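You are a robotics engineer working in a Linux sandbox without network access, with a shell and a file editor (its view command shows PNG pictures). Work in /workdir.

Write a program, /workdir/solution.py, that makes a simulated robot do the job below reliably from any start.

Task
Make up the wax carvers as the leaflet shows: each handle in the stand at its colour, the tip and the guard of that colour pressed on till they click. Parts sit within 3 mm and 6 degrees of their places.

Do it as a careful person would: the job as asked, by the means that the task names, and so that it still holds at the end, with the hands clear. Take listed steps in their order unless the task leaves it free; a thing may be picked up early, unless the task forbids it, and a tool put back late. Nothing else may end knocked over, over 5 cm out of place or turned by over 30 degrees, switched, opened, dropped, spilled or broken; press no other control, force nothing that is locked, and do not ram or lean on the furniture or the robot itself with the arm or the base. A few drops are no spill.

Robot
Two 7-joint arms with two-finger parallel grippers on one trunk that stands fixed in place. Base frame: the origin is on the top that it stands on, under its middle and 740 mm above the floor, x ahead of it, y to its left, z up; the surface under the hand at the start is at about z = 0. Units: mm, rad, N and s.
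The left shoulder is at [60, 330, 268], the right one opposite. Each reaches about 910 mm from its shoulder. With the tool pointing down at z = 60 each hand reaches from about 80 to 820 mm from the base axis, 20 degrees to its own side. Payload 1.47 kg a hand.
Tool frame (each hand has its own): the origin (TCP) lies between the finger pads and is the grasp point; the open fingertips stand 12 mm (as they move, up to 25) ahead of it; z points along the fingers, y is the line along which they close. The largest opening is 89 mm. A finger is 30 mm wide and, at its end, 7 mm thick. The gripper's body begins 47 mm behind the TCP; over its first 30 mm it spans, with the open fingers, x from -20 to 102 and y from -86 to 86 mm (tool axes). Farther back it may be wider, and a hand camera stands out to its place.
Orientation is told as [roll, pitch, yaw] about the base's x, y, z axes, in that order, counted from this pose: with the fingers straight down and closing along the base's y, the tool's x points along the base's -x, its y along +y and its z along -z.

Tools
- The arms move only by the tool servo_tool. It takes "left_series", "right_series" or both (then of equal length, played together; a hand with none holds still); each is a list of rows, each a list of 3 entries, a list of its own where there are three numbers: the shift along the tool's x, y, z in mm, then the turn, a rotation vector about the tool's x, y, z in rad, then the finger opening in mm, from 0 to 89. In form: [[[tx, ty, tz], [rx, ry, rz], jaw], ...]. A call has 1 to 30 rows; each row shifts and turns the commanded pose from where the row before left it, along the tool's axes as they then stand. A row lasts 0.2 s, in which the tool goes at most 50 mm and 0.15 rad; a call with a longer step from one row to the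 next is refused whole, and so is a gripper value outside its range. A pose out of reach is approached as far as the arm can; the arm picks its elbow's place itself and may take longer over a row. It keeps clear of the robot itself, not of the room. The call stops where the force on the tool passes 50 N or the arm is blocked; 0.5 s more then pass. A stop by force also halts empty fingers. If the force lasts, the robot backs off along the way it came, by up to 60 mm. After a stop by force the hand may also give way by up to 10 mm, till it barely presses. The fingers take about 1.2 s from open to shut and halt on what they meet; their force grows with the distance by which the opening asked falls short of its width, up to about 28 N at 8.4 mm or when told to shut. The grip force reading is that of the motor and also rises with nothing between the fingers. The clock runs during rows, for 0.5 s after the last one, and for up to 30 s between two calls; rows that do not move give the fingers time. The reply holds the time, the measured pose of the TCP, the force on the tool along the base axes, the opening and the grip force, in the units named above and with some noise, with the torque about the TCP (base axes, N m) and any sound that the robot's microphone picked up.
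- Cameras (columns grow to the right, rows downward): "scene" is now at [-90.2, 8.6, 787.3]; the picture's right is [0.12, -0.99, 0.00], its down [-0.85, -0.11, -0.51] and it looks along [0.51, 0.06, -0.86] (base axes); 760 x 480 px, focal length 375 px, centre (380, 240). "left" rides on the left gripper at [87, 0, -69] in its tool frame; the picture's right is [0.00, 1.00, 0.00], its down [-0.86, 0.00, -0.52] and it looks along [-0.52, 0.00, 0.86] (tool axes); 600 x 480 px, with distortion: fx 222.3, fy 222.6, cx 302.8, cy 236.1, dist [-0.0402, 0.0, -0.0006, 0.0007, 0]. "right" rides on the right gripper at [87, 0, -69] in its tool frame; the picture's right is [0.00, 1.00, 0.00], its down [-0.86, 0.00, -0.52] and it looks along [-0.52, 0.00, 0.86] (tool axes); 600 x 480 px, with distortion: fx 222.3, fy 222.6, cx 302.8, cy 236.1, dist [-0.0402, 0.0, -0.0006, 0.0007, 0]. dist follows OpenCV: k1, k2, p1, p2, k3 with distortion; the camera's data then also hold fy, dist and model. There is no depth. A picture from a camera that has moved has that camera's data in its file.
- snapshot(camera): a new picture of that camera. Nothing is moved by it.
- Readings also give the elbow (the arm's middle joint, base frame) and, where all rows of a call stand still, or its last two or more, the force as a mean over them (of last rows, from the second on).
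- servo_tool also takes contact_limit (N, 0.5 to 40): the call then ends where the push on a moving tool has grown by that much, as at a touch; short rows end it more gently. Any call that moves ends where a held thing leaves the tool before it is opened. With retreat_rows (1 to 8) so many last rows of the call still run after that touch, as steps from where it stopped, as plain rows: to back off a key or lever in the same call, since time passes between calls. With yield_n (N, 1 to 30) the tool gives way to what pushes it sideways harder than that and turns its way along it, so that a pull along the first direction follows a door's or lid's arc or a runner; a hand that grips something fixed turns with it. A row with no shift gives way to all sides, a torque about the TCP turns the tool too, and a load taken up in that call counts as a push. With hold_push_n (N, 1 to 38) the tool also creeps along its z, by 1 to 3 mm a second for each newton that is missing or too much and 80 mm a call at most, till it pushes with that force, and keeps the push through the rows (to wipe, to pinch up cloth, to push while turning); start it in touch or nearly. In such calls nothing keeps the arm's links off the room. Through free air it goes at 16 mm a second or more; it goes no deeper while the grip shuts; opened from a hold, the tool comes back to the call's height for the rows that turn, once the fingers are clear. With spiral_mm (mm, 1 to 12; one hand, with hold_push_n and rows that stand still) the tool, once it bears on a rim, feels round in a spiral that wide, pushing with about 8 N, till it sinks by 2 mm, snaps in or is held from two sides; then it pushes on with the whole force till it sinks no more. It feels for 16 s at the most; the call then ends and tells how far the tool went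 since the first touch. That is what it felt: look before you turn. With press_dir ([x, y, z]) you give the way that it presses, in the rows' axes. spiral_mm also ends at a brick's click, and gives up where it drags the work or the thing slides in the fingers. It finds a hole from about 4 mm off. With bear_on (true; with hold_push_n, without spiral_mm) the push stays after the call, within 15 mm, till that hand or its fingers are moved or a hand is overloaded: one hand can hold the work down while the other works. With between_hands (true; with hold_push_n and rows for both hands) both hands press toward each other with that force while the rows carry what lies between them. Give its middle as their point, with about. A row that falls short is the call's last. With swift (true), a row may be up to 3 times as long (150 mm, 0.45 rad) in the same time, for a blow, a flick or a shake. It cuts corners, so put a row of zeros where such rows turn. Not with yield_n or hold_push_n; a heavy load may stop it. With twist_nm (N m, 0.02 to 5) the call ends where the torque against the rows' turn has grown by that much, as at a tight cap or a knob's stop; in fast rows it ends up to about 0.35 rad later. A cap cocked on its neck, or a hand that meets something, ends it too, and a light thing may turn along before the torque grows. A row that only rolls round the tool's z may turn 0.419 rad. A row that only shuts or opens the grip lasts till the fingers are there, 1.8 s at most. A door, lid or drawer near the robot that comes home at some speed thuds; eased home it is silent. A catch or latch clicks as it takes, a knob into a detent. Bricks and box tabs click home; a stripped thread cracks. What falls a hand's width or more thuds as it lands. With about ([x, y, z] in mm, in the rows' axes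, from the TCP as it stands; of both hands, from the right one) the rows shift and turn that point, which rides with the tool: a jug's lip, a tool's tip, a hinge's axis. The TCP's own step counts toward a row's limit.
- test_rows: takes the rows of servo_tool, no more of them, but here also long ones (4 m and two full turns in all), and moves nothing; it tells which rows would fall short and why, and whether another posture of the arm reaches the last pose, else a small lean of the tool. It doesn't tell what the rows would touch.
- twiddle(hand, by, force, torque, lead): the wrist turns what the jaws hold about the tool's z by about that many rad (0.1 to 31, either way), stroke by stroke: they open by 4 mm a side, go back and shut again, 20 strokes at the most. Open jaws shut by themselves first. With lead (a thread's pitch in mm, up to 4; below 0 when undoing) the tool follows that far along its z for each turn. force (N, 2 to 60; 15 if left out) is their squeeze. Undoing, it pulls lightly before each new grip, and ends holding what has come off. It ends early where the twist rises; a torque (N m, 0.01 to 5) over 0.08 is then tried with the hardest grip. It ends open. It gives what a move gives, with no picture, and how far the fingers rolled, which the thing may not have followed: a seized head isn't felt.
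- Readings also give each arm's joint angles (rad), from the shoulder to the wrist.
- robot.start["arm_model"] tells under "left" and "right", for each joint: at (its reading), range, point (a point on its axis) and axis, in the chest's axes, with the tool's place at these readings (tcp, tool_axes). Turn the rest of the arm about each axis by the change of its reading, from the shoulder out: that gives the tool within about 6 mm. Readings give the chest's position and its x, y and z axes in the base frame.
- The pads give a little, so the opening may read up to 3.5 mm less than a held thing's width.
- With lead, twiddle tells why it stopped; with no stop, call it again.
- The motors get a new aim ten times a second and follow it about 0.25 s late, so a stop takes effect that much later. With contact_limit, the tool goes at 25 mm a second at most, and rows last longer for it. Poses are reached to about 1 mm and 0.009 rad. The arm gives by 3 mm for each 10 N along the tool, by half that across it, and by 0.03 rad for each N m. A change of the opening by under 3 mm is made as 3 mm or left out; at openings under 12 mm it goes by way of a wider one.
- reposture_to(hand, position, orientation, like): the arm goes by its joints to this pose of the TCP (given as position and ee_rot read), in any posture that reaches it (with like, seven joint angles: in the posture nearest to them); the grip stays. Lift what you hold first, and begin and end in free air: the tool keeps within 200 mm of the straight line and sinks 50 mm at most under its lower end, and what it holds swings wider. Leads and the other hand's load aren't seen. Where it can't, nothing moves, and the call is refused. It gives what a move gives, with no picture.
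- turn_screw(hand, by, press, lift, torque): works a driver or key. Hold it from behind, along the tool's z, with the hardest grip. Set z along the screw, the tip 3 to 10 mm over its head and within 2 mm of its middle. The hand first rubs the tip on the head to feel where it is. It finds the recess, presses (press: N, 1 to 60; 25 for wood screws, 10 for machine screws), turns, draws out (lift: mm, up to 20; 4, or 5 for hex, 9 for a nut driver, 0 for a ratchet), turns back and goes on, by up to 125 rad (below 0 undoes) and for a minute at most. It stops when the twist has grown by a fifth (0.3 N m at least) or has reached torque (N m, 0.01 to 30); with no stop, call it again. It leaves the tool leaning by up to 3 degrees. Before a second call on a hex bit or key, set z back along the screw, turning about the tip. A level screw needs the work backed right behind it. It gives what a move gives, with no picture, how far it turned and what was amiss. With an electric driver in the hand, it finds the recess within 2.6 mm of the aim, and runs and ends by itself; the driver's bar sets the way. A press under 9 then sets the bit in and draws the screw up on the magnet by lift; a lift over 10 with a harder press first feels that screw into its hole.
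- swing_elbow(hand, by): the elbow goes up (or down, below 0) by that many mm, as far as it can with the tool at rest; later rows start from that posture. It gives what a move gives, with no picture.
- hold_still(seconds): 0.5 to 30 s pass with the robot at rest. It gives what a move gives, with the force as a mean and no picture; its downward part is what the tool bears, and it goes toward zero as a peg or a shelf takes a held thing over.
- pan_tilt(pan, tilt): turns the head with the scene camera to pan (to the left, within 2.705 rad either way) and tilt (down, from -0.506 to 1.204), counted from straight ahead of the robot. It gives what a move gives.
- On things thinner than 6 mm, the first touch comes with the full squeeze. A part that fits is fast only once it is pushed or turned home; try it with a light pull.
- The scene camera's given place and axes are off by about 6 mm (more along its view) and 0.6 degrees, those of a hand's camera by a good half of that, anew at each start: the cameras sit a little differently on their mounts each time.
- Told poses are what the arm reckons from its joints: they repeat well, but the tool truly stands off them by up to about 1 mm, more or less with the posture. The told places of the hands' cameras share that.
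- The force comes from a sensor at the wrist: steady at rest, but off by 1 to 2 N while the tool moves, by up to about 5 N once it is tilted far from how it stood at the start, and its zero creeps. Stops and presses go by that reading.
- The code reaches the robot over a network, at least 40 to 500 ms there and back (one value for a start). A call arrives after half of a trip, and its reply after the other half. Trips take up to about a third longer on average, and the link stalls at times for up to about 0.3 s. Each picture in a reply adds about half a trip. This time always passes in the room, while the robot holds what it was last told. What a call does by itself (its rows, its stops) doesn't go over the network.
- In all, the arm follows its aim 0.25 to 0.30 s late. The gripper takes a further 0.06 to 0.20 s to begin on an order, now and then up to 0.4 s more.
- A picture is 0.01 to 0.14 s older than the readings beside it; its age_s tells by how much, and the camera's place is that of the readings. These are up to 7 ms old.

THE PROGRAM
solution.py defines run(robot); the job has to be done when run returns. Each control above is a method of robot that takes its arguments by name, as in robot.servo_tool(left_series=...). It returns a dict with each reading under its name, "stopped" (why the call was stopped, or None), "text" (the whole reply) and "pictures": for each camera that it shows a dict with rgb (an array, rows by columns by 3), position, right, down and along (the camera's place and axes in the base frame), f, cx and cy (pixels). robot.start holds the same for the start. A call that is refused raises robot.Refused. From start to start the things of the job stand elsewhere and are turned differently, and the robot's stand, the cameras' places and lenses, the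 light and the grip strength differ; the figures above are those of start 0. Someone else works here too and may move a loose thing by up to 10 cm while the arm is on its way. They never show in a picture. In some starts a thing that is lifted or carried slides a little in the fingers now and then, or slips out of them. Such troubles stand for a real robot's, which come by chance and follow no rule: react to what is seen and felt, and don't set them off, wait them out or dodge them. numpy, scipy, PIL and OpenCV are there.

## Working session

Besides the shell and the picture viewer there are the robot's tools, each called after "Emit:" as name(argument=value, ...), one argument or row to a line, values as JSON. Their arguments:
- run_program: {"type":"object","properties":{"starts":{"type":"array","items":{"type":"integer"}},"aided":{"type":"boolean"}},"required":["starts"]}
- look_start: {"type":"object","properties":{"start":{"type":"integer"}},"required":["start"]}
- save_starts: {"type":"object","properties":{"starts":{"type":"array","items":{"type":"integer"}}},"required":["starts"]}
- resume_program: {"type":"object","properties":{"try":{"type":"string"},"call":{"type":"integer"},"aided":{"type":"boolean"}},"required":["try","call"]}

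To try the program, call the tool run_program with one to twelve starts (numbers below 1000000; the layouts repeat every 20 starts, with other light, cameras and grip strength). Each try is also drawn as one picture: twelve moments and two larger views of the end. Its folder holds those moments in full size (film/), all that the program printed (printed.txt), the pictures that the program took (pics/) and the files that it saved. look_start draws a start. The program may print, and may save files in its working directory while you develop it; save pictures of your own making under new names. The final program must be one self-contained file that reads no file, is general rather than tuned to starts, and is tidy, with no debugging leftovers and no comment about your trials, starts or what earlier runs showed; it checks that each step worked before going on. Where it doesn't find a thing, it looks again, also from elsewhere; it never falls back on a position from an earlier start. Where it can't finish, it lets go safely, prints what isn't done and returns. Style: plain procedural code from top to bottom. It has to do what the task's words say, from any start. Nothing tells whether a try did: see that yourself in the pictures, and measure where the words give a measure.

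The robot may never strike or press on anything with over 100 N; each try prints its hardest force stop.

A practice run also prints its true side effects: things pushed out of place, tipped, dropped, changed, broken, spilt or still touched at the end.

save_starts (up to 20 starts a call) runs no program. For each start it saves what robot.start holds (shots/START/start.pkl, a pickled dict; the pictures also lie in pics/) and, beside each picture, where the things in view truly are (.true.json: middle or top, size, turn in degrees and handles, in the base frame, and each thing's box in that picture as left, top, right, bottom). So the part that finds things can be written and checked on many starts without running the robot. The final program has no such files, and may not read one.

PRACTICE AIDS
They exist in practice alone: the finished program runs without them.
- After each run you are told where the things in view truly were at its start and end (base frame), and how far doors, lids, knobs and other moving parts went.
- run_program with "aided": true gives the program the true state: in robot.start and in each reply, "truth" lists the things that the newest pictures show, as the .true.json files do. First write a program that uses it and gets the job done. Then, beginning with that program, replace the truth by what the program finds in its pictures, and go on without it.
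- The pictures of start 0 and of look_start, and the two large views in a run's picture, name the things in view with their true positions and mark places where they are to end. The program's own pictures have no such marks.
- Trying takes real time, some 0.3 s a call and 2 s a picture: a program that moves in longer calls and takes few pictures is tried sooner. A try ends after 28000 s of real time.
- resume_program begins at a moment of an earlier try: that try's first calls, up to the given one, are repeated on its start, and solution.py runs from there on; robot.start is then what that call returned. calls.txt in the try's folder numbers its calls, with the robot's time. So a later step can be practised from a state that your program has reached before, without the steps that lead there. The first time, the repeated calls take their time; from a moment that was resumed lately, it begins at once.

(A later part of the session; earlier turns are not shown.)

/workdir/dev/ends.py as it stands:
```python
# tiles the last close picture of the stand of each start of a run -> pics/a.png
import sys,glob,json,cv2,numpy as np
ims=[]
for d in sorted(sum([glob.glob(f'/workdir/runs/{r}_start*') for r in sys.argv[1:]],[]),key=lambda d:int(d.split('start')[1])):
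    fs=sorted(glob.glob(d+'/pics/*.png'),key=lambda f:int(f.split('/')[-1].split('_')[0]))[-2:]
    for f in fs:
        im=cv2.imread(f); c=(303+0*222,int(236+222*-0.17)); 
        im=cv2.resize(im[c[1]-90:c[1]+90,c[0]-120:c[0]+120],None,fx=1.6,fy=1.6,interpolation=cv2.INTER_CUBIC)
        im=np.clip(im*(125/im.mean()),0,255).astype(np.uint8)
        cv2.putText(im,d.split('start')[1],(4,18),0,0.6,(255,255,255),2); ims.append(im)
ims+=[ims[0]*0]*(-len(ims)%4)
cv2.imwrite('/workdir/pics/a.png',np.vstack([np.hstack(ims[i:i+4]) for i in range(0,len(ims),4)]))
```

Emit:
run_program(
  starts=[135,156,137,138,139,140,141,146],
)

```text
start 135: the program ran to its end; ended at 981 s after 584 calls; force stops 0; side effects: none; picture: runs/036_start135/film.png
truly, at the start (base frame, mm): needle carver handle middle [343.0, 293.0, 23.0], turned -82.0 degrees; spoon carver handle middle [329.0, 399.0, 23.0], turned -82.0 degrees; ball carver handle middle [348.0, 257.0, 23.0], turned -82.0 degrees; hook carver handle middle [333.0, 365.0, 23.0], turned -82.0 degrees; loop carver handle middle [338.0, 328.0, 23.0], turned -82.0 degrees; needle tip middle [215.0, -264.0, 36.0], turned -86.0 degrees; tip guard middle [383.0, -134.0, 8.0], turned 64.0 degrees; spoon tip middle [221.0, -344.0, 36.0], turned -86.0 degrees; tip guard middle [470.0, -238.0, 8.0], turned -16.0 degrees; ball tip middle [210.0, -184.0, 34.0], turned -86.0 degrees; tip guard middle [311.0, -240.0, 8.0], turned 135.0 degrees; hook tip middle [218.0, -304.0, 36.0], turned -86.0 degrees; tip guard middle [492.0, -316.0, 8.0], turned 55.0 degrees; loop tip middle [212.0, -224.0, 36.0], turned -86.0 degrees; tip guard middle [428.0, -106.0, 8.0], turned -39.0 degrees; carver set leaflet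 middle [609.0, 107.0, 133.0], turned -88.0 degrees
truly, at the end (base frame, mm): needle carver handle middle [295.0, 146.0, 59.0], turned -11.0 degrees; spoon carver handle middle [295.0, 98.0, 59.0], turned -11.0 degrees; ball carver handle middle [295.0, 50.0, 59.0], turned 11.0 degrees; hook carver handle middle [295.0, 2.0, 59.0], turned -6.0 degrees; loop carver handle middle [295.0, -46.0, 59.0], turned -4.0 degrees; tip guard middle [295.0, 146.0, 125.0], turned -123.0 degrees; spoon tip middle [295.0, 98.0, 123.0], turned -14.0 degrees; tip guard middle [295.0, 98.0, 125.0], turned -90.0 degrees; ball tip middle [295.0, 50.0, 121.0], turned -164.0 degrees; tip guard middle [295.0, 50.0, 125.0], turned 111.0 degrees; hook tip middle [295.0, 2.0, 123.0], turned 4.0 degrees; tip guard middle [295.0, 2.0, 125.0], turned 158.0 degrees; loop tip middle [295.0, -46.0, 123.0], turned -26.0 degrees; tip guard middle [295.0, -46.0, 125.0], turned 68.0 degrees
setback with the blue guard: the fingers didn't get hold of it
all five carvers are made up

start 156: the program ran to its end; ended at 1011 s after 657 calls; force stops 0; side effects: none; picture: runs/036_start156/film.png
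truly, at the start (base frame, mm): needle carver handle middle [282.0, 191.0, 23.0], turned -57.0 degrees; spoon carver handle middle [223.0, 282.0, 23.0], turned -57.0 degrees; ball carver handle middle [302.0, 161.0, 23.0], turned -57.0 degrees; hook carver handle middle [243.0, 253.0, 23.0], turned -57.0 degrees; loop carver handle middle [263.0, 222.0, 23.0], turned -57.0 degrees; needle tip middle [194.0, -362.0, 36.0], turned -87.0 degrees; tip guard middle [266.0, -86.0, 8.0], turned 96.0 degrees; spoon tip middle [198.0, -442.0, 36.0], turned -87.0 degrees; tip guard middle [361.0, -383.0, 8.0], turned 84.0 degrees; ball tip middle [190.0, -282.0, 34.0], turned -87.0 degrees; tip guard middle [240.0, -172.0, 8.0], turned -168.0 degrees; hook tip middle [196.0, -402.0, 36.0], turned -87.0 degrees; tip guard middle [265.0, -279.0, 44.0], turned -103.0 degrees; loop tip middle [192.0, -322.0, 36.0], turned -87.0 degrees; tip guard middle [350.0, -141.0, 8.0], turned 8.0 degrees; carver set leaflet middle [493.0, -50.0, 133.0], turned -93.0 degrees
truly, at the end (base frame, mm): needle carver handle middle [195.0, 46.0, 59.0], turned 10.0 degrees; spoon carver handle middle [195.0, -2.0, 59.0], turned -11.0 degrees; ball carver handle middle [195.0, -50.0, 59.0], turned 11.0 degrees; hook carver handle middle [195.0, -98.0, 59.0], turned 9.0 degrees; loop carver handle middle [195.0, -146.0, 59.0], turned 12.0 degrees; needle tip middle [195.0, 47.0, 123.0], turned -27.0 degrees; tip guard middle [195.0, 46.0, 125.0], turned 157.0 degrees; spoon tip middle [195.0, -2.0, 123.0], turned -44.0 degrees; tip guard middle [195.0, -2.0, 125.0], turned 100.0 degrees; ball tip middle [195.0, -50.0, 121.0], turned 17.0 degrees; tip guard middle [195.0, -50.0, 125.0], turned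 22.0 degrees; hook tip middle [195.0, -98.0, 124.0], turned -13.0 degrees; tip guard middle [195.0, -98.0, 125.0], turned -117.0 degrees; loop tip middle [195.0, -146.0, 123.0], turned -57.0 degrees; tip guard middle [195.0, -146.0, 125.0], turned 23.0 degrees
setback with the brown guard: the fingers didn't get hold of it
all five carvers are made up

start 137: the program ran to its end; ended at 1034 s after 631 calls; force stops 0; side effects: none; picture: runs/036_start137/film.png
truly, at the start (base frame, mm): needle carver handle middle [305.0, 314.0, 23.0], turned -104.0 degrees; spoon carver handle middle [331.0, 418.0, 23.0], turned -104.0 degrees; ball carver handle middle [296.0, 279.0, 23.0], turned -104.0 degrees; hook carver handle middle [322.0, 384.0, 23.0], turned -104.0 degrees; loop carver handle middle [313.0, 349.0, 23.0], turned -104.0 degrees; needle tip middle [189.0, -195.0, 36.0], turned -58.0 degrees; tip guard middle [481.0, -191.0, 8.0], turned 145.0 degrees; spoon tip middle [231.0, -263.0, 36.0], turned -58.0 degrees; tip guard middle [468.0, -249.0, 8.0], turned 61.0 degrees; ball tip middle [147.0, -127.0, 34.0], turned -58.0 degrees; tip guard middle [444.0, -242.0, 8.0], turned -31.0 degrees; hook tip middle [210.0, -229.0, 36.0], turned -58.0 degrees; tip guard middle [432.0, -350.0, 8.0], turned -23.0 degrees; loop tip middle [168.0, -161.0, 36.0], turned -58.0 degrees; tip guard middle [463.0, -94.0, 8.0], turned 113.0 degrees; carver set leaflet middle [577.0, 53.0, 133.0], turned -84.0 degrees
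truly, at the end (base frame, mm): needle carver handle middle [295.0, 146.0, 59.0], turned 11.0 degrees; spoon carver handle middle [295.0, 98.0, 59.0], turned -11.0 degrees; ball carver handle middle [295.0, 50.0, 59.0], turned 3.0 degrees; hook carver handle middle [295.0, 2.0, 59.0], turned -11.0 degrees; loop carver handle middle [295.0, -46.0, 59.0], turned -12.0 degrees; tip guard middle [295.0, 146.0, 125.0], turned 111.0 degrees; spoon tip middle [294.0, 98.0, 123.0], turned 17.0 degrees; tip guard middle [295.0, 98.0, 125.0], turned -113.0 degrees; ball tip middle [295.0, 50.0, 121.0], turned 3.0 degrees; tip guard middle [295.0, 50.0, 125.0], turned -67.0 degrees; hook tip middle [295.0, 2.0, 124.0], turned 2.0 degrees; tip guard middle [295.0, 2.0, 125.0], turned -20.0 degrees; loop tip middle [296.0, -46.0, 123.0], turned 31.0 degrees; tip guard middle [296.0, -46.0, 125.0], turned -68.0 degrees
all five carvers are made up

start 138: the program ran to its end; ended at 950 s after 601 calls; force stops 0; side effects: none; picture: runs/036_start138/film.png
truly, at the start (base frame, mm): needle carver handle middle [307.0, 325.0, 23.0], turned -87.0 degrees; spoon carver handle middle [302.0, 433.0, 23.0], turned -87.0 degrees; ball carver handle middle [309.0, 289.0, 23.0], turned -87.0 degrees; hook carver handle middle [304.0, 398.0, 23.0], turned -87.0 degrees; loop carver handle middle [306.0, 361.0, 23.0], turned -87.0 degrees; needle tip middle [131.0, -141.0, 36.0], turned -64.0 degrees; tip guard middle [349.0, -107.0, 8.0], turned -64.0 degrees; spoon tip middle [166.0, -213.0, 36.0], turned -64.0 degrees; tip guard middle [311.0, -327.0, 14.0], turned -34.0 degrees; ball tip middle [97.0, -69.0, 34.0], turned -64.0 degrees; tip guard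 middle [237.0, -237.0, 8.0], turned -171.0 degrees; hook tip middle [148.0, -177.0, 36.0], turned -64.0 degrees; tip guard middle [227.0, -362.0, 8.0], turned 177.0 degrees; loop tip middle [114.0, -105.0, 36.0], turned -64.0 degrees; tip guard middle [289.0, -92.0, 8.0], turned 150.0 degrees; carver set leaflet middle [501.0, 34.0, 133.0], turned -89.0 degrees
truly, at the end (base frame, mm): needle carver handle middle [195.0, 146.0, 59.0], turned 11.0 degrees; spoon carver handle middle [195.0, 99.0, 59.0], turned -11.0 degrees; ball carver handle middle [195.0, 50.0, 59.0], turned 5.0 degrees; hook carver handle middle [195.0, 2.0, 59.0], turned -10.0 degrees; loop carver handle middle [195.0, -46.0, 59.0], turned -24.0 degrees; tip guard middle [195.0, 146.0, 125.0], turned 88.0 degrees; spoon tip middle [195.0, 98.0, 123.0], turned 14.0 degrees; tip guard middle [195.0, 99.0, 125.0], turned -91.0 degrees; ball tip middle [195.0, 50.0, 121.0], turned -38.0 degrees; tip guard middle [195.0, 50.0, 125.0], turned 164.0 degrees; hook tip middle [195.0, 3.0, 123.0], turned -141.0 degrees; tip guard middle [195.0, 2.0, 125.0], turned -109.0 degrees; loop tip middle [195.0, -47.0, 123.0], turned 43.0 degrees; tip guard middle [195.0, -46.0, 125.0], turned 109.0 degrees
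all five carvers are made up

start 139: the program ran to its end; ended at 870 s after 566 calls; force stops 0; side effects: none; picture: runs/036_start139/film.png
truly, at the start (base frame, mm): needle carver handle middle [378.0, 209.0, 23.0], turned -102.0 degrees; spoon carver handle middle [400.0, 314.0, 23.0], turned -102.0 degrees; ball carver handle middle [371.0, 174.0, 23.0], turned -102.0 degrees; hook carver handle middle [393.0, 280.0, 23.0], turned -102.0 degrees; loop carver handle middle [385.0, 244.0, 23.0], turned -102.0 degrees; tip guard middle [474.0, -226.0, 8.0], turned -101.0 degrees; tip guard middle [317.0, -382.0, 44.0], turned -70.0 degrees; ball tip middle [205.0, -275.0, 34.0], turned -102.0 degrees; tip guard middle [303.0, -344.0, 44.0], turned -70.0 degrees; tip guard middle [394.0, -438.0, 8.0], turned -158.0 degrees; loop tip middle [197.0, -314.0, 36.0], turned -102.0 degrees; tip guard middle [469.0, -271.0, 8.0], turned -145.0 degrees; handle rest middle [380.0, 246.0, 11.0], turned -102.0 degrees; carver set leaflet middle [622.0, -49.0, 133.0], turned -90.0 degrees; guard board middle [303.0, -344.0, 14.0], turned -70.0 degrees; mould cover plate middle [350.0, -580.0, 8.0], turned 0.0 degrees
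truly, at the end (base frame, mm): needle carver handle middle [295.0, 46.0, 59.0], turned 8.0 degrees; spoon carver handle middle [295.0, -2.0, 59.0], turned 10.0 degrees; ball carver handle middle [295.0, -50.0, 59.0], turned 11.0 degrees; hook carver handle middle [295.0, -98.0, 59.0], turned 11.0 degrees; loop carver handle middle [295.0, -146.0, 59.0], turned 13.0 degrees; needle tip middle [295.0, 46.0, 124.0], turned -57.0 degrees; tip guard middle [295.0, 46.0, 125.0], turned 90.0 degrees; spoon tip middle [295.0, -2.0, 123.0], turned -42.0 degrees; tip guard middle [295.0, -2.0, 125.0], turned -69.0 degrees; ball tip middle [294.0, -50.0, 121.0], turned -13.0 degrees; tip guard middle [295.0, -50.0, 125.0], turned -10.0 degrees; hook tip middle [295.0, -98.0, 123.0], turned -12.0 degrees; tip guard middle [295.0, -98.0, 125.0], turned 68.0 degrees; loop tip middle [295.0, -146.0, 123.0], turned -55.0 degrees; tip guard middle [295.0, -146.0, 125.0], turned -90.0 degrees
all five carvers are made up

start 140: the program ran to its end; ended at 1042 s after 566 calls; force stops 0; side effects: none; picture: runs/036_start140/film.png
truly, at the start (base frame, mm): needle carver handle middle [220.0, 273.0, 23.0], turned -104.0 degrees; spoon carver handle middle [245.0, 378.0, 23.0], turned -104.0 degrees; ball carver handle middle [211.0, 238.0, 23.0], turned -104.0 degrees; hook carver handle middle [237.0, 344.0, 23.0], turned -104.0 degrees; loop carver handle middle [228.0, 308.0, 23.0], turned -104.0 degrees; needle tip middle [288.0, -245.0, 36.0], turned -93.0 degrees; tip guard middle [423.0, -148.0, 8.0], turned 97.0 degrees; spoon tip middle [284.0, -325.0, 36.0], turned -93.0 degrees; tip guard middle [406.0, -303.0, 8.0], turned 120.0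 degrees; ball tip middle [292.0, -165.0, 34.0], turned -93.0 degrees; tip guard middle [432.0, -267.0, 8.0], turned 91.0 degrees; hook tip middle [286.0, -285.0, 36.0], turned -93.0 degrees; tip guard middle [454.0, -361.0, 8.0], turned -80.0 degrees; loop tip middle [290.0, -205.0, 36.0], turned -93.0 degrees; tip guard middle [396.0, -102.0, 8.0], turned -112.0 degrees; tip block middle [288.0, -245.0, 10.0], turned -93.0 degrees
truly, at the end (base frame, mm): needle carver handle middle [245.0, 97.0, 59.0], turned 12.0 degrees; spoon carver handle middle [245.0, 48.0, 59.0], turned -99.0 degrees; ball carver handle middle [245.0, 0.0, 59.0], turned 11.0 degrees; hook carver handle middle [245.0, -48.0, 59.0], turned -14.0 degrees; loop carver handle middle [245.0, -96.0, 59.0], turned 9.0 degrees; needle tip middle [245.0, 97.0, 124.0], turned -166.0 degrees; tip guard middle [245.0, 97.0, 125.0], turned -90.0 degrees; spoon tip middle [245.0, 48.0, 123.0], turned -94.0 degrees; tip guard middle [245.0, 48.0, 125.0], turned 90.0 degrees; ball tip middle [245.0, 0.0, 121.0], turned 176.0 degrees; tip guard middle [245.0, 0.0, 125.0], turned -89.0 degrees; hook tip middle [245.0, -47.0, 123.0], turned -154.0 degrees; tip guard middle [245.0, -47.0, 125.0], turned -89.0 degrees; loop tip middle [245.0, -96.0, 123.0], turned -107.0 degrees; tip guard middle [245.0, -96.0, 125.0], turned 90.0 degrees
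all five carvers are made up

start 141: the program ran to its end; ended at 1235 s after 622 calls; force stops 0; side effects: none; picture: runs/036_start141/film.png
truly, at the start (base frame, mm): needle carver handle middle [376.0, 218.0, 23.0], turned -62.0 degrees; spoon carver handle middle [325.0, 313.0, 23.0], turned -62.0 degrees; ball carver handle middle [393.0, 186.0, 23.0], turned -62.0 degrees; hook carver handle middle [341.0, 282.0, 23.0], turned -62.0 degrees; loop carver handle middle [359.0, 249.0, 23.0], turned -62.0 degrees; needle tip middle [203.0, -198.0, 36.0], turned -86.0 degrees; tip guard middle [301.0, -238.0, 16.0], turned -156.0 degrees; spoon tip middle [209.0, -278.0, 36.0], turned -86.0 degrees; tip guard middle [241.0, -308.0, 8.0], turned 173.0 degrees; ball tip middle [198.0, -118.0, 34.0], turned -86.0 degrees; tip guard middle [263.0, -271.0, 8.0], turned -3.0 degrees; hook tip middle [206.0, -238.0, 36.0], turned -86.0 degrees; tip guard middle [324.0, -360.0, 8.0], turned -35.0 degrees; loop tip middle [201.0, -158.0, 36.0], turned -86.0 degrees; tip guard middle [480.0, -205.0, 8.0], turned -92.0 degrees; guard board middle [317.0, -276.0, 14.0], turned -117.0 degrees
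truly, at the end (base frame, mm): needle carver handle middle [295.0, 146.0, 59.0], turned 11.0 degrees; spoon carver handle middle [295.0, 98.0, 59.0], turned 6.0 degrees; ball carver handle middle [295.0, 50.0, 59.0], turned 9.0 degrees; hook carver handle middle [295.0, 2.0, 59.0], turned 12.0 degrees; loop carver handle middle [295.0, -46.0, 59.0], turned -1.0 degrees; tip guard middle [295.0, 146.0, 125.0], turned 67.0 degrees; spoon tip middle [294.0, 98.0, 124.0], turned 3.0 degrees; tip guard middle [295.0, 98.0, 125.0], turned 68.0 degrees; ball tip middle [295.0, 50.0, 122.0], turned -175.0 degrees; tip guard middle [295.0, 50.0, 125.0], turned -70.0 degrees; hook tip middle [295.0, 2.0, 124.0], turned 5.0 degrees; tip guard middle [295.0, 2.0, 125.0], turned -23.0 degrees; loop tip middle [295.0, -45.0, 123.0], turned -165.0 degrees; tip guard middle [295.0, -45.0, 125.0], turned -109.0 degrees
all five carvers are made up

start 146: the program ran to its end; ended at 1065 s after 661 calls; force stops 0; side effects: none; picture: runs/036_start146/film.png
truly, at the start (base frame, mm): needle carver handle middle [205.0, 221.0, 23.0], turned -113.0 degrees; spoon carver handle middle [248.0, 320.0, 23.0], turned -113.0 degrees; ball carver handle middle [191.0, 188.0, 23.0], turned -113.0 degrees; hook carver handle middle [234.0, 288.0, 23.0], turned -113.0 degrees; loop carver handle middle [219.0, 254.0, 23.0], turned -113.0 degrees; needle tip middle [159.0, -284.0, 36.0], turned -92.0 degrees; tip guard middle [307.0, -190.0, 8.0], turned 111.0 degrees; spoon tip middle [156.0, -364.0, 36.0], turned -92.0 degrees; tip guard middle [344.0, -307.0, 8.0], turned 33.0 degrees; ball tip middle [161.0, -204.0, 34.0], turned -92.0 degrees; tip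 guard middle [186.0, -318.0, 8.0], turned -3.0 degrees; hook tip middle [157.0, -324.0, 36.0], turned -92.0 degrees; tip guard middle [286.0, -396.0, 8.0], turned -23.0 degrees; loop tip middle [160.0, -244.0, 36.0], turned -92.0 degrees; tip guard middle [279.0, -109.0, 8.0], turned -159.0 degrees; carver set leaflet middle [462.0, -9.0, 133.0], turned -93.0 degrees
truly, at the end (base frame, mm): needle carver handle middle [145.0, 96.0, 59.0], turned 9.0 degrees; spoon carver handle middle [145.0, 48.0, 59.0], turned 8.0 degrees; ball carver handle middle [145.0, 0.0, 59.0], turned 178.0 degrees; hook carver handle middle [145.0, -48.0, 59.0], turned 5.0 degrees; loop carver handle middle [145.0, -96.0, 59.0], turned 6.0 degrees; tip guard middle [145.0, 96.0, 125.0], turned -90.0 degrees; spoon tip middle [145.0, 48.0, 123.0], turned -46.0 degrees; tip guard middle [145.0, 48.0, 125.0], turned -107.0 degrees; ball tip middle [145.0, 0.0, 121.0], turned -166.0 degrees; tip guard middle [145.0, 0.0, 125.0], turned -158.0 degrees; hook tip middle [145.0, -48.0, 123.0], turned -92.0 degrees; tip guard middle [145.0, -48.0, 125.0], turned 67.0 degrees; loop tip middle [145.0, -96.0, 123.0], turned -137.0 degrees; tip guard middle [145.0, -96.0, 125.0], turned -90.0 degrees
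all five carvers are made up
```

```bash
cd /workdir && python3 dev/ends.py 036
```

```text
(no output)
```

View /workdir/pics/a.png

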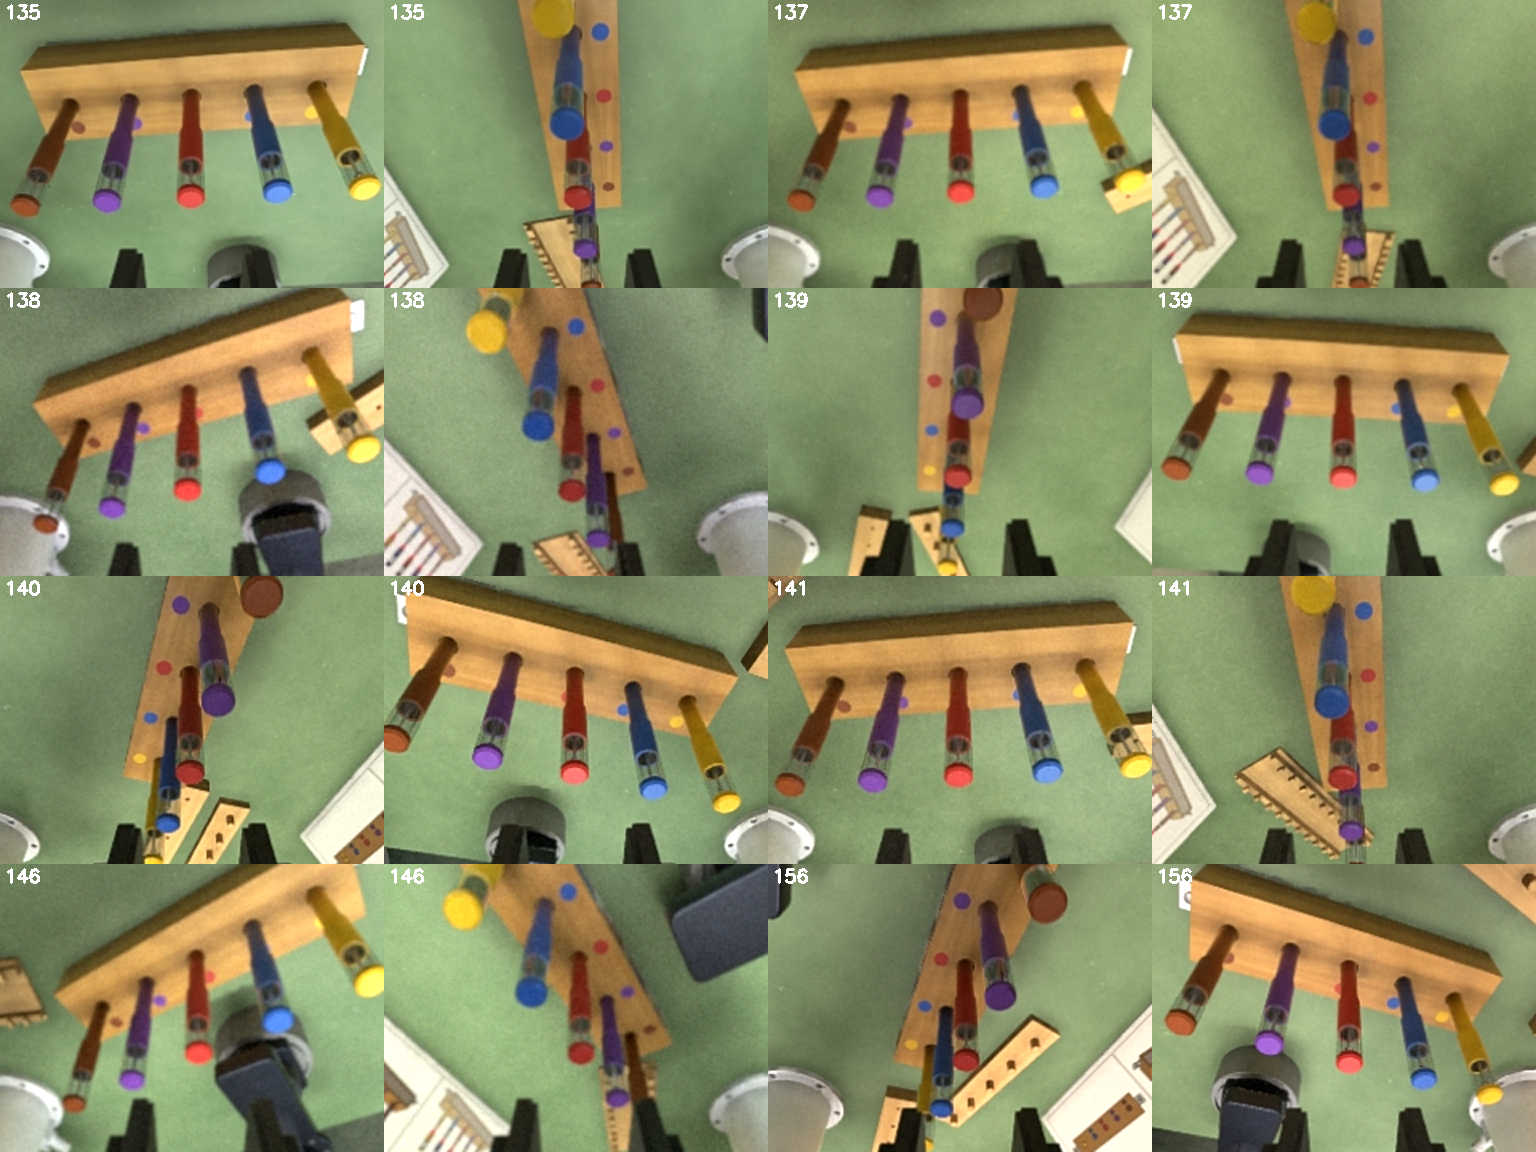

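Emit:
run_program(
  starts=[142,144,145,147],
)

```text
start 142: the program ran to its end; ended at 1145 s after 629 calls; force stops 0; side effects: none; picture: runs/037_start142/film.png
truly, at the start (base frame, mm): needle carver handle middle [317.0, 328.0, 23.0], turned -89.0 degrees; spoon carver handle middle [315.0, 436.0, 23.0], turned -89.0 degrees; ball carver handle middle [318.0, 292.0, 23.0], turned -89.0 degrees; hook carver handle middle [316.0, 401.0, 23.0], turned -89.0 degrees; loop carver handle middle [316.0, 364.0, 23.0], turned -89.0 degrees; needle tip middle [231.0, -186.0, 36.0], turned -58.0 degrees; tip guard middle [442.0, -78.0, 8.0], turned 111.0 degrees; spoon tip middle [273.0, -254.0, 36.0], turned -58.0 degrees; tip guard middle [480.0, -281.0, 8.0], turned 19.0 degrees; ball tip middle [189.0, -119.0, 34.0], turned -58.0 degrees; tip guard middle [478.0, -205.0, 8.0], turned -80.0 degrees; hook tip middle [252.0, -220.0, 36.0], turned -58.0 degrees; tip guard middle [462.0, -320.0, 8.0], turned 140.0 degrees; loop tip middle [210.0, -153.0, 36.0], turned -58.0 degrees; tip guard middle [500.0, -174.0, 8.0], turned 106.0 degrees; carver set leaflet middle [571.0, 81.0, 133.0], turned -91.0 degrees
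truly, at the end (base frame, mm): needle carver handle middle [295.0, 146.0, 59.0], turned 8.0 degrees; spoon carver handle middle [295.0, 98.0, 59.0], turned 11.0 degrees; ball carver handle middle [295.0, 50.0, 59.0], turned 10.0 degrees; hook carver handle middle [295.0, 2.0, 59.0], turned 6.0 degrees; loop carver handle middle [295.0, -46.0, 59.0], turned 11.0 degrees; tip guard middle [295.0, 146.0, 125.0], turned -158.0 degrees; spoon tip middle [295.0, 98.0, 123.0], turned -74.0 degrees; tip guard middle [295.0, 98.0, 125.0], turned -90.0 degrees; ball tip middle [294.0, 50.0, 121.0], turned 3.0 degrees; tip guard middle [294.0, 50.0, 125.0], turned 111.0 degrees; hook tip middle [295.0, 2.0, 123.0], turned -14.0 degrees; tip guard middle [295.0, 2.0, 125.0], turned 90.0 degrees; loop tip middle [295.0, -46.0, 123.0], turned -148.0 degrees; tip guard middle [295.0, -46.0, 125.0], turned 114.0 degrees
setback with the yellow guard: the fingers didn't get hold of it
all five carvers are made up

start 144: the program ran to its end; ended at 936 s after 578 calls; force stops 0; side effects: none; picture: runs/037_start144/film.png
truly, at the start (base frame, mm): needle carver handle middle [301.0, 290.0, 23.0], turned -60.0 degrees; spoon carver handle middle [247.0, 383.0, 23.0], turned -60.0 degrees; ball carver handle middle [319.0, 259.0, 23.0], turned -60.0 degrees; hook carver handle middle [264.0, 353.0, 23.0], turned -60.0 degrees; loop carver handle middle [283.0, 321.0, 23.0], turned -60.0 degrees; needle tip middle [262.0, -316.0, 36.0], turned -108.0 degrees; tip guard middle [496.0, -245.0, 8.0], turned -42.0 degrees; spoon tip middle [237.0, -392.0, 36.0], turned -108.0 degrees; tip guard middle [452.0, -274.0, 8.0], turned 19.0 degrees; ball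 tip middle [286.0, -240.0, 34.0], turned -108.0 degrees; tip guard middle [395.0, -285.0, 44.0], turned -84.0 degrees; hook tip middle [249.0, -354.0, 36.0], turned -108.0 degrees; tip guard middle [467.0, -380.0, 8.0], turned 163.0 degrees; loop tip middle [274.0, -278.0, 36.0], turned -108.0 degrees; tip guard middle [472.0, -201.0, 8.0], turned 160.0 degrees; carver set leaflet middle [528.0, 79.0, 133.0], turned -88.0 degrees
truly, at the end (base frame, mm): needle carver handle middle [295.0, 96.0, 59.0], turned 11.0 degrees; spoon carver handle middle [295.0, 48.0, 59.0], turned -79.0 degrees; ball carver handle middle [295.0, 0.0, 59.0], turned 12.0 degrees; hook carver handle middle [295.0, -47.0, 59.0], turned -11.0 degrees; loop carver handle middle [295.0, -96.0, 59.0], turned 11.0 degrees; needle tip middle [295.0, 96.0, 123.0], turned -166.0 degrees; tip guard middle [295.0, 96.0, 125.0], turned -68.0 degrees; spoon tip middle [295.0, 48.0, 124.0], turned -64.0 degrees; tip guard middle [295.0, 48.0, 125.0], turned 112.0 degrees; ball tip middle [295.0, 0.0, 122.0], turned -168.0 degrees; tip guard middle [295.0, 0.0, 125.0], turned -100.0 degrees; hook tip middle [295.0, -48.0, 123.0], turned -168.0 degrees; tip guard middle [295.0, -47.0, 125.0], turned 89.0 degrees; loop tip middle [295.0, -96.0, 123.0], turned -135.0 degrees; tip guard middle [295.0, -96.0, 125.0], turned 91.0 degrees
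all five carvers are made up

start 145: the program ran to its end; ended at 837 s after 562 calls; force stops 0; side effects: none; picture: runs/037_start145/film.png
truly, at the start (base frame, mm): needle carver handle middle [281.0, 248.0, 23.0], turned -83.0 degrees; spoon carver handle middle [268.0, 355.0, 23.0], turned -83.0 degrees; ball carver handle middle [285.0, 212.0, 23.0], turned -83.0 degrees; hook carver handle middle [272.0, 320.0, 23.0], turned -83.0 degrees; loop carver handle middle [276.0, 284.0, 23.0], turned -83.0 degrees; needle tip middle [113.0, -157.0, 36.0], turned -67.0 degrees; tip guard middle [309.0, -90.0, 8.0], turned -65.0 degrees; spoon tip middle [145.0, -231.0, 36.0], turned -67.0 degrees; tip guard middle [401.0, -239.0, 8.0], turned 65.0 degrees; tip guard middle [204.0, -170.0, 8.0], turned 11.0 degrees; hook tip middle [129.0, -194.0, 36.0], turned -67.0 degrees; tip guard middle [390.0, -298.0, 8.0], turned 137.0 degrees; loop tip middle [97.0, -121.0, 36.0], turned -67.0 degrees; tip guard middle [254.0, -105.0, 44.0], turned -78.0 degrees; carver set leaflet middle [504.0, 115.0, 133.0], turned -89.0 degrees; guard board middle [271.0, -183.0, 14.0], turned -78.0 degrees
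truly, at the end (base frame, mm): needle carver handle middle [195.0, 146.0, 59.0], turned 11.0 degrees; spoon carver handle middle [195.0, 98.0, 59.0], turned 5.0 degrees; ball carver handle middle [195.0, 50.0, 59.0], turned 5.0 degrees; hook carver handle middle [195.0, 2.0, 59.0], turned 10.0 degrees; loop carver handle middle [195.0, -46.0, 59.0], turned 7.0 degrees; tip guard middle [195.0, 146.0, 125.0], turned 67.0 degrees; spoon tip middle [195.0, 98.0, 123.0], turned 12.0 degrees; tip guard middle [195.0, 98.0, 125.0], turned -89.0 degrees; ball tip middle [195.0, 50.0, 121.0], turned -8.0 degrees; tip guard middle [195.0, 50.0, 125.0], turned 36.0 degrees; hook tip middle [195.0, 3.0, 123.0], turned -7.0 degrees; tip guard middle [195.0, 2.0, 125.0], turned 89.0 degrees; loop tip middle [195.0, -46.0, 123.0], turned 53.0 degrees; tip guard middle [195.0, -46.0, 125.0], turned -164.0 degrees
all five carvers are made up

start 147: the program ran to its end; ended at 974 s after 550 calls; force stops 0; side effects: none; picture: runs/037_start147/film.png
truly, at the start (base frame, mm): needle carver handle middle [261.0, 346.0, 23.0], turned -64.0 degrees; spoon carver handle middle [214.0, 444.0, 23.0], turned -64.0 degrees; ball carver handle middle [276.0, 314.0, 23.0], turned -64.0 degrees; hook carver handle middle [229.0, 412.0, 23.0], turned -64.0 degrees; loop carver handle middle [245.0, 379.0, 23.0], turned -64.0 degrees; needle tip middle [247.0, -227.0, 36.0], turned -126.0 degrees; tip guard middle [466.0, -135.0, 8.0], turned -35.0 degrees; spoon tip middle [199.0, -291.0, 36.0], turned -126.0 degrees; tip guard middle [387.0, -234.0, 44.0], turned -88.0 degrees; ball tip middle [294.0, -163.0, 34.0], turned -126.0 degrees; tip guard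 middle [447.0, -170.0, 8.0], turned -74.0 degrees; hook tip middle [223.0, -259.0, 36.0], turned -126.0 degrees; tip guard middle [443.0, -322.0, 8.0], turned 80.0 degrees; loop tip middle [270.0, -195.0, 36.0], turned -126.0 degrees; tip guard middle [463.0, -58.0, 8.0], turned -53.0 degrees; guard board middle [386.0, -194.0, 14.0], turned -88.0 degrees
truly, at the end (base frame, mm): needle carver handle middle [294.0, 146.0, 59.0], turned -12.0 degrees; spoon carver handle middle [295.0, 98.0, 59.0], turned -85.0 degrees; ball carver handle middle [295.0, 50.0, 59.0], turned -10.0 degrees; hook carver handle middle [295.0, 2.0, 59.0], turned -99.0 degrees; loop carver handle middle [295.0, -46.0, 59.0], turned -94.0 degrees; tip guard middle [294.0, 146.0, 125.0], turned -90.0 degrees; spoon tip middle [294.0, 98.0, 123.0], turned -17.0 degrees; tip guard middle [295.0, 98.0, 125.0], turned -107.0 degrees; ball tip middle [295.0, 50.0, 121.0], turned -170.0 degrees; tip guard middle [295.0, 50.0, 125.0], turned -109.0 degrees; hook tip middle [295.0, 2.0, 123.0], turned -20.0 degrees; tip guard middle [295.0, 2.0, 125.0], turned -90.0 degrees; loop tip middle [295.0, -46.0, 123.0], turned -176.0 degrees; tip guard middle [295.0, -46.0, 125.0], turned -90.0 degrees
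all five carvers are made up
```

```bash
cd /workdir && for d in runs/03[567]_start*; do cmp -s solution.py $d/solution.py || echo "differs $d"; done; ls -d runs/03[567]_start* | wc -l; ls -d runs/03[567]_start* | sed 's/.*start//' | awk '{print $1%20}' | sort -n | uniq | wc -l
echo "--- file access / leftovers"; grep -nE "open\(|pickle|truth|imread|imwrite|np\.load|dbg|TODO|sleep" solution.py
echo "--- talk of trials"; grep -niE "trial|earlier|\bruns?\b|\bstarts?\b|practice|layout" solution.py | cut -c1-170
echo "--- prints"; grep -n "print(" solution.py | cut -c1-140
echo "--- setbacks"; cat runs/03[567]_start*/printed.txt | sed -E 's/the (red|brown|yellow|blue|purple) //; s/the (left|right) arm was stopped \([a-z ]*\): //' | sort | uniq -c
python3 dev/lint.py; python3 dev/ends.py 037
```

```text
20
20
--- file access / leftovers
--- talk of trials
186:    start = link["robot"].start
187:    told = start["arm_model"][hand]
188:    axes, shift = np.eye(3), np.array([0, 0, start["chest position"][2]], float)
371:def waypoints(hand, start, goal):
373:    raised = [follow(hand, end, pose_of(hand, end)[0] + rise * Z, pose_of(hand, end)[1]) for rise in (50, 120) for end in (start, goal)]
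375:    vias += [np.array([swing, lean, 0, bend, 0, np.pi - lean - bend, (start[6] + goal[6]) / 2])
376:             for swing in ((start[0] + goal[0]) / 2, start[0], goal[0], 0.0) for lean, bend in ((-0.5, 2.0), (-0.7, 2.3), (-0.2, 1.6), (-0.7, 1.6))]
377:    vias += list(start + DICE.uniform(0, 1, (30, 7)) * (goal - start) + DICE.normal(0, 0.25, (30, 7)))
378:    vias.sort(key=lambda via: np.linalg.norm(via - start) + np.linalg.norm(via - goal))
379:    vias += [end + DICE.normal(0, spread, 7) for spread in np.linspace(0.1, 0.5, 90) for end in (start, goal)]
381:    easy = (vias[:, 1] > min(-0.8, start[1], goal[1])) & (np.abs(vias[:, 5] - 1.25) < 1.15)
388:    start = posture(hand)
389:    if not detour and sweep_is_clear(hand, start, goal):
391:    trees = [[start]], [[goal]]
392:    for via in waypoints(hand, start, goal) if sweep_is_clear(hand, goal, goal) else ():
406:    (start, _), (middle, _), (end, _) = (pose_of(hand, angles) for angles in (a, (a + b) / 2, b))
407:    if np.abs(b - a).max() < 2.2 and np.linalg.norm(middle - (start + end) / 2) < 100 and middle[2] > min(start[2], end[2]) - 20:
474:def rows_between(start, goal, jaw, step):
475:    (position, axes), (target, target_axes) = start, goal
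1013:        foot, low, high, top = (strip(view, handle, start + np.arange(0, 7, 2), np.linspace(-5.5, 5.5, 9)).mean(0) for start in (4, 16, 73, 87))
1236:        starts = []
1244:                starts.append((2 * abs(ahead) + 3 * abs(aside) + 3 * abs(swerve) + 0.3 * (quarter % 2 == 0) + 0.5 * (off != 0), (first, axes)))
1247:                   [(cost + far / 50, first, (first[0] + (far + 4) * away, first[1])) for cost, first in starts])
1398:    head = develop("scene", link["robot"].start["pictures"]["scene"])
1752:    aim, start, rest = arms[hand]["aim"][0], measured_pose(hand)[0], link["reply"][hand + "_ft_force"][2]
1754:        if link["clicked"] or link["reply"][hand + "_ft_force"][2] - rest > 36 or (start - measured_pose(hand)[0])[2] > 8:
1758:        glide(hand, aim - (start - measured_pose(hand)[0]) * Z, step=8)
1962:def run(robot):
1963:    link.update(robot=robot, reply=robot.start, clicked=False)
--- prints
1870:        print(f"setback with {name_of(part)}: {trouble}")
1959:            print(f"while clearing away: {trouble}")
1979:        print(f"had to stop: {trouble}")
1983:    print("not done: " + ", ".join(undone) if undone else "all five carvers are made up")
--- setbacks
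     20 all five carvers are made up
      3 setback with guard: the fingers didn't get hold of it
      5 setback with guard: the held thing left the tool; the commanded pose is now the measured one
      1 setback with guard: the other hand didn't get hold of it
unused globals ['run']
long lines []
blank runs []
```

View /workdir/pics/a.png

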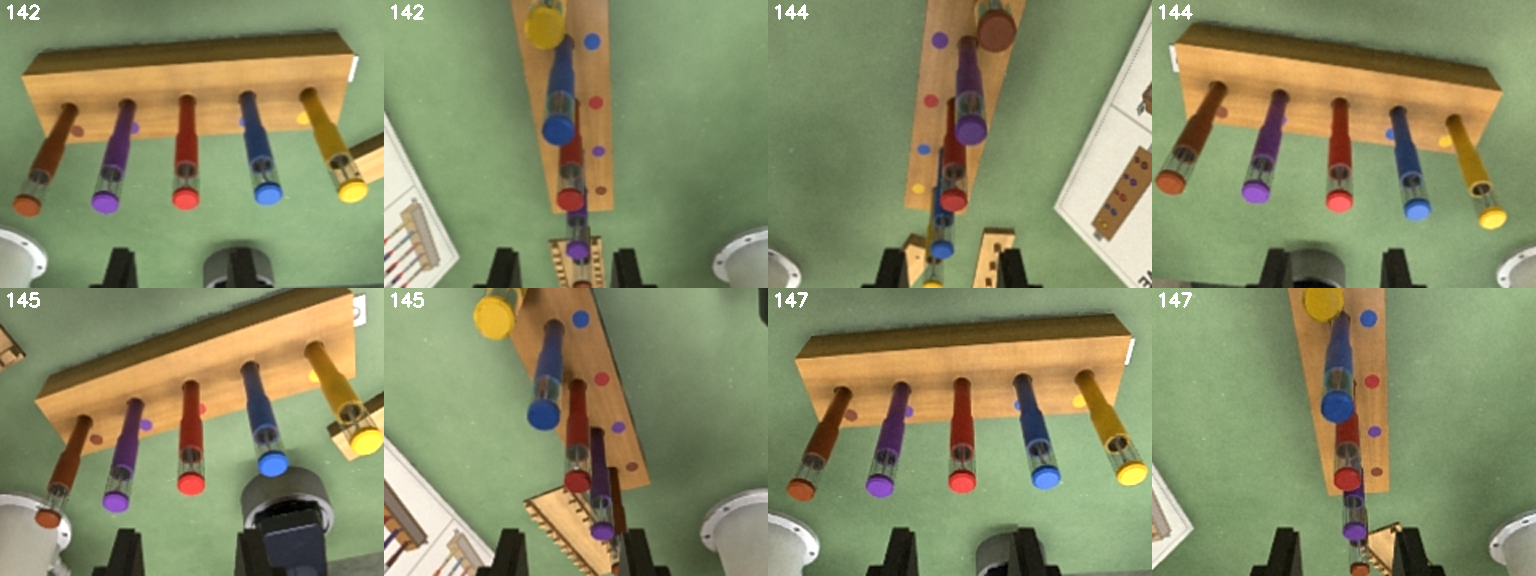

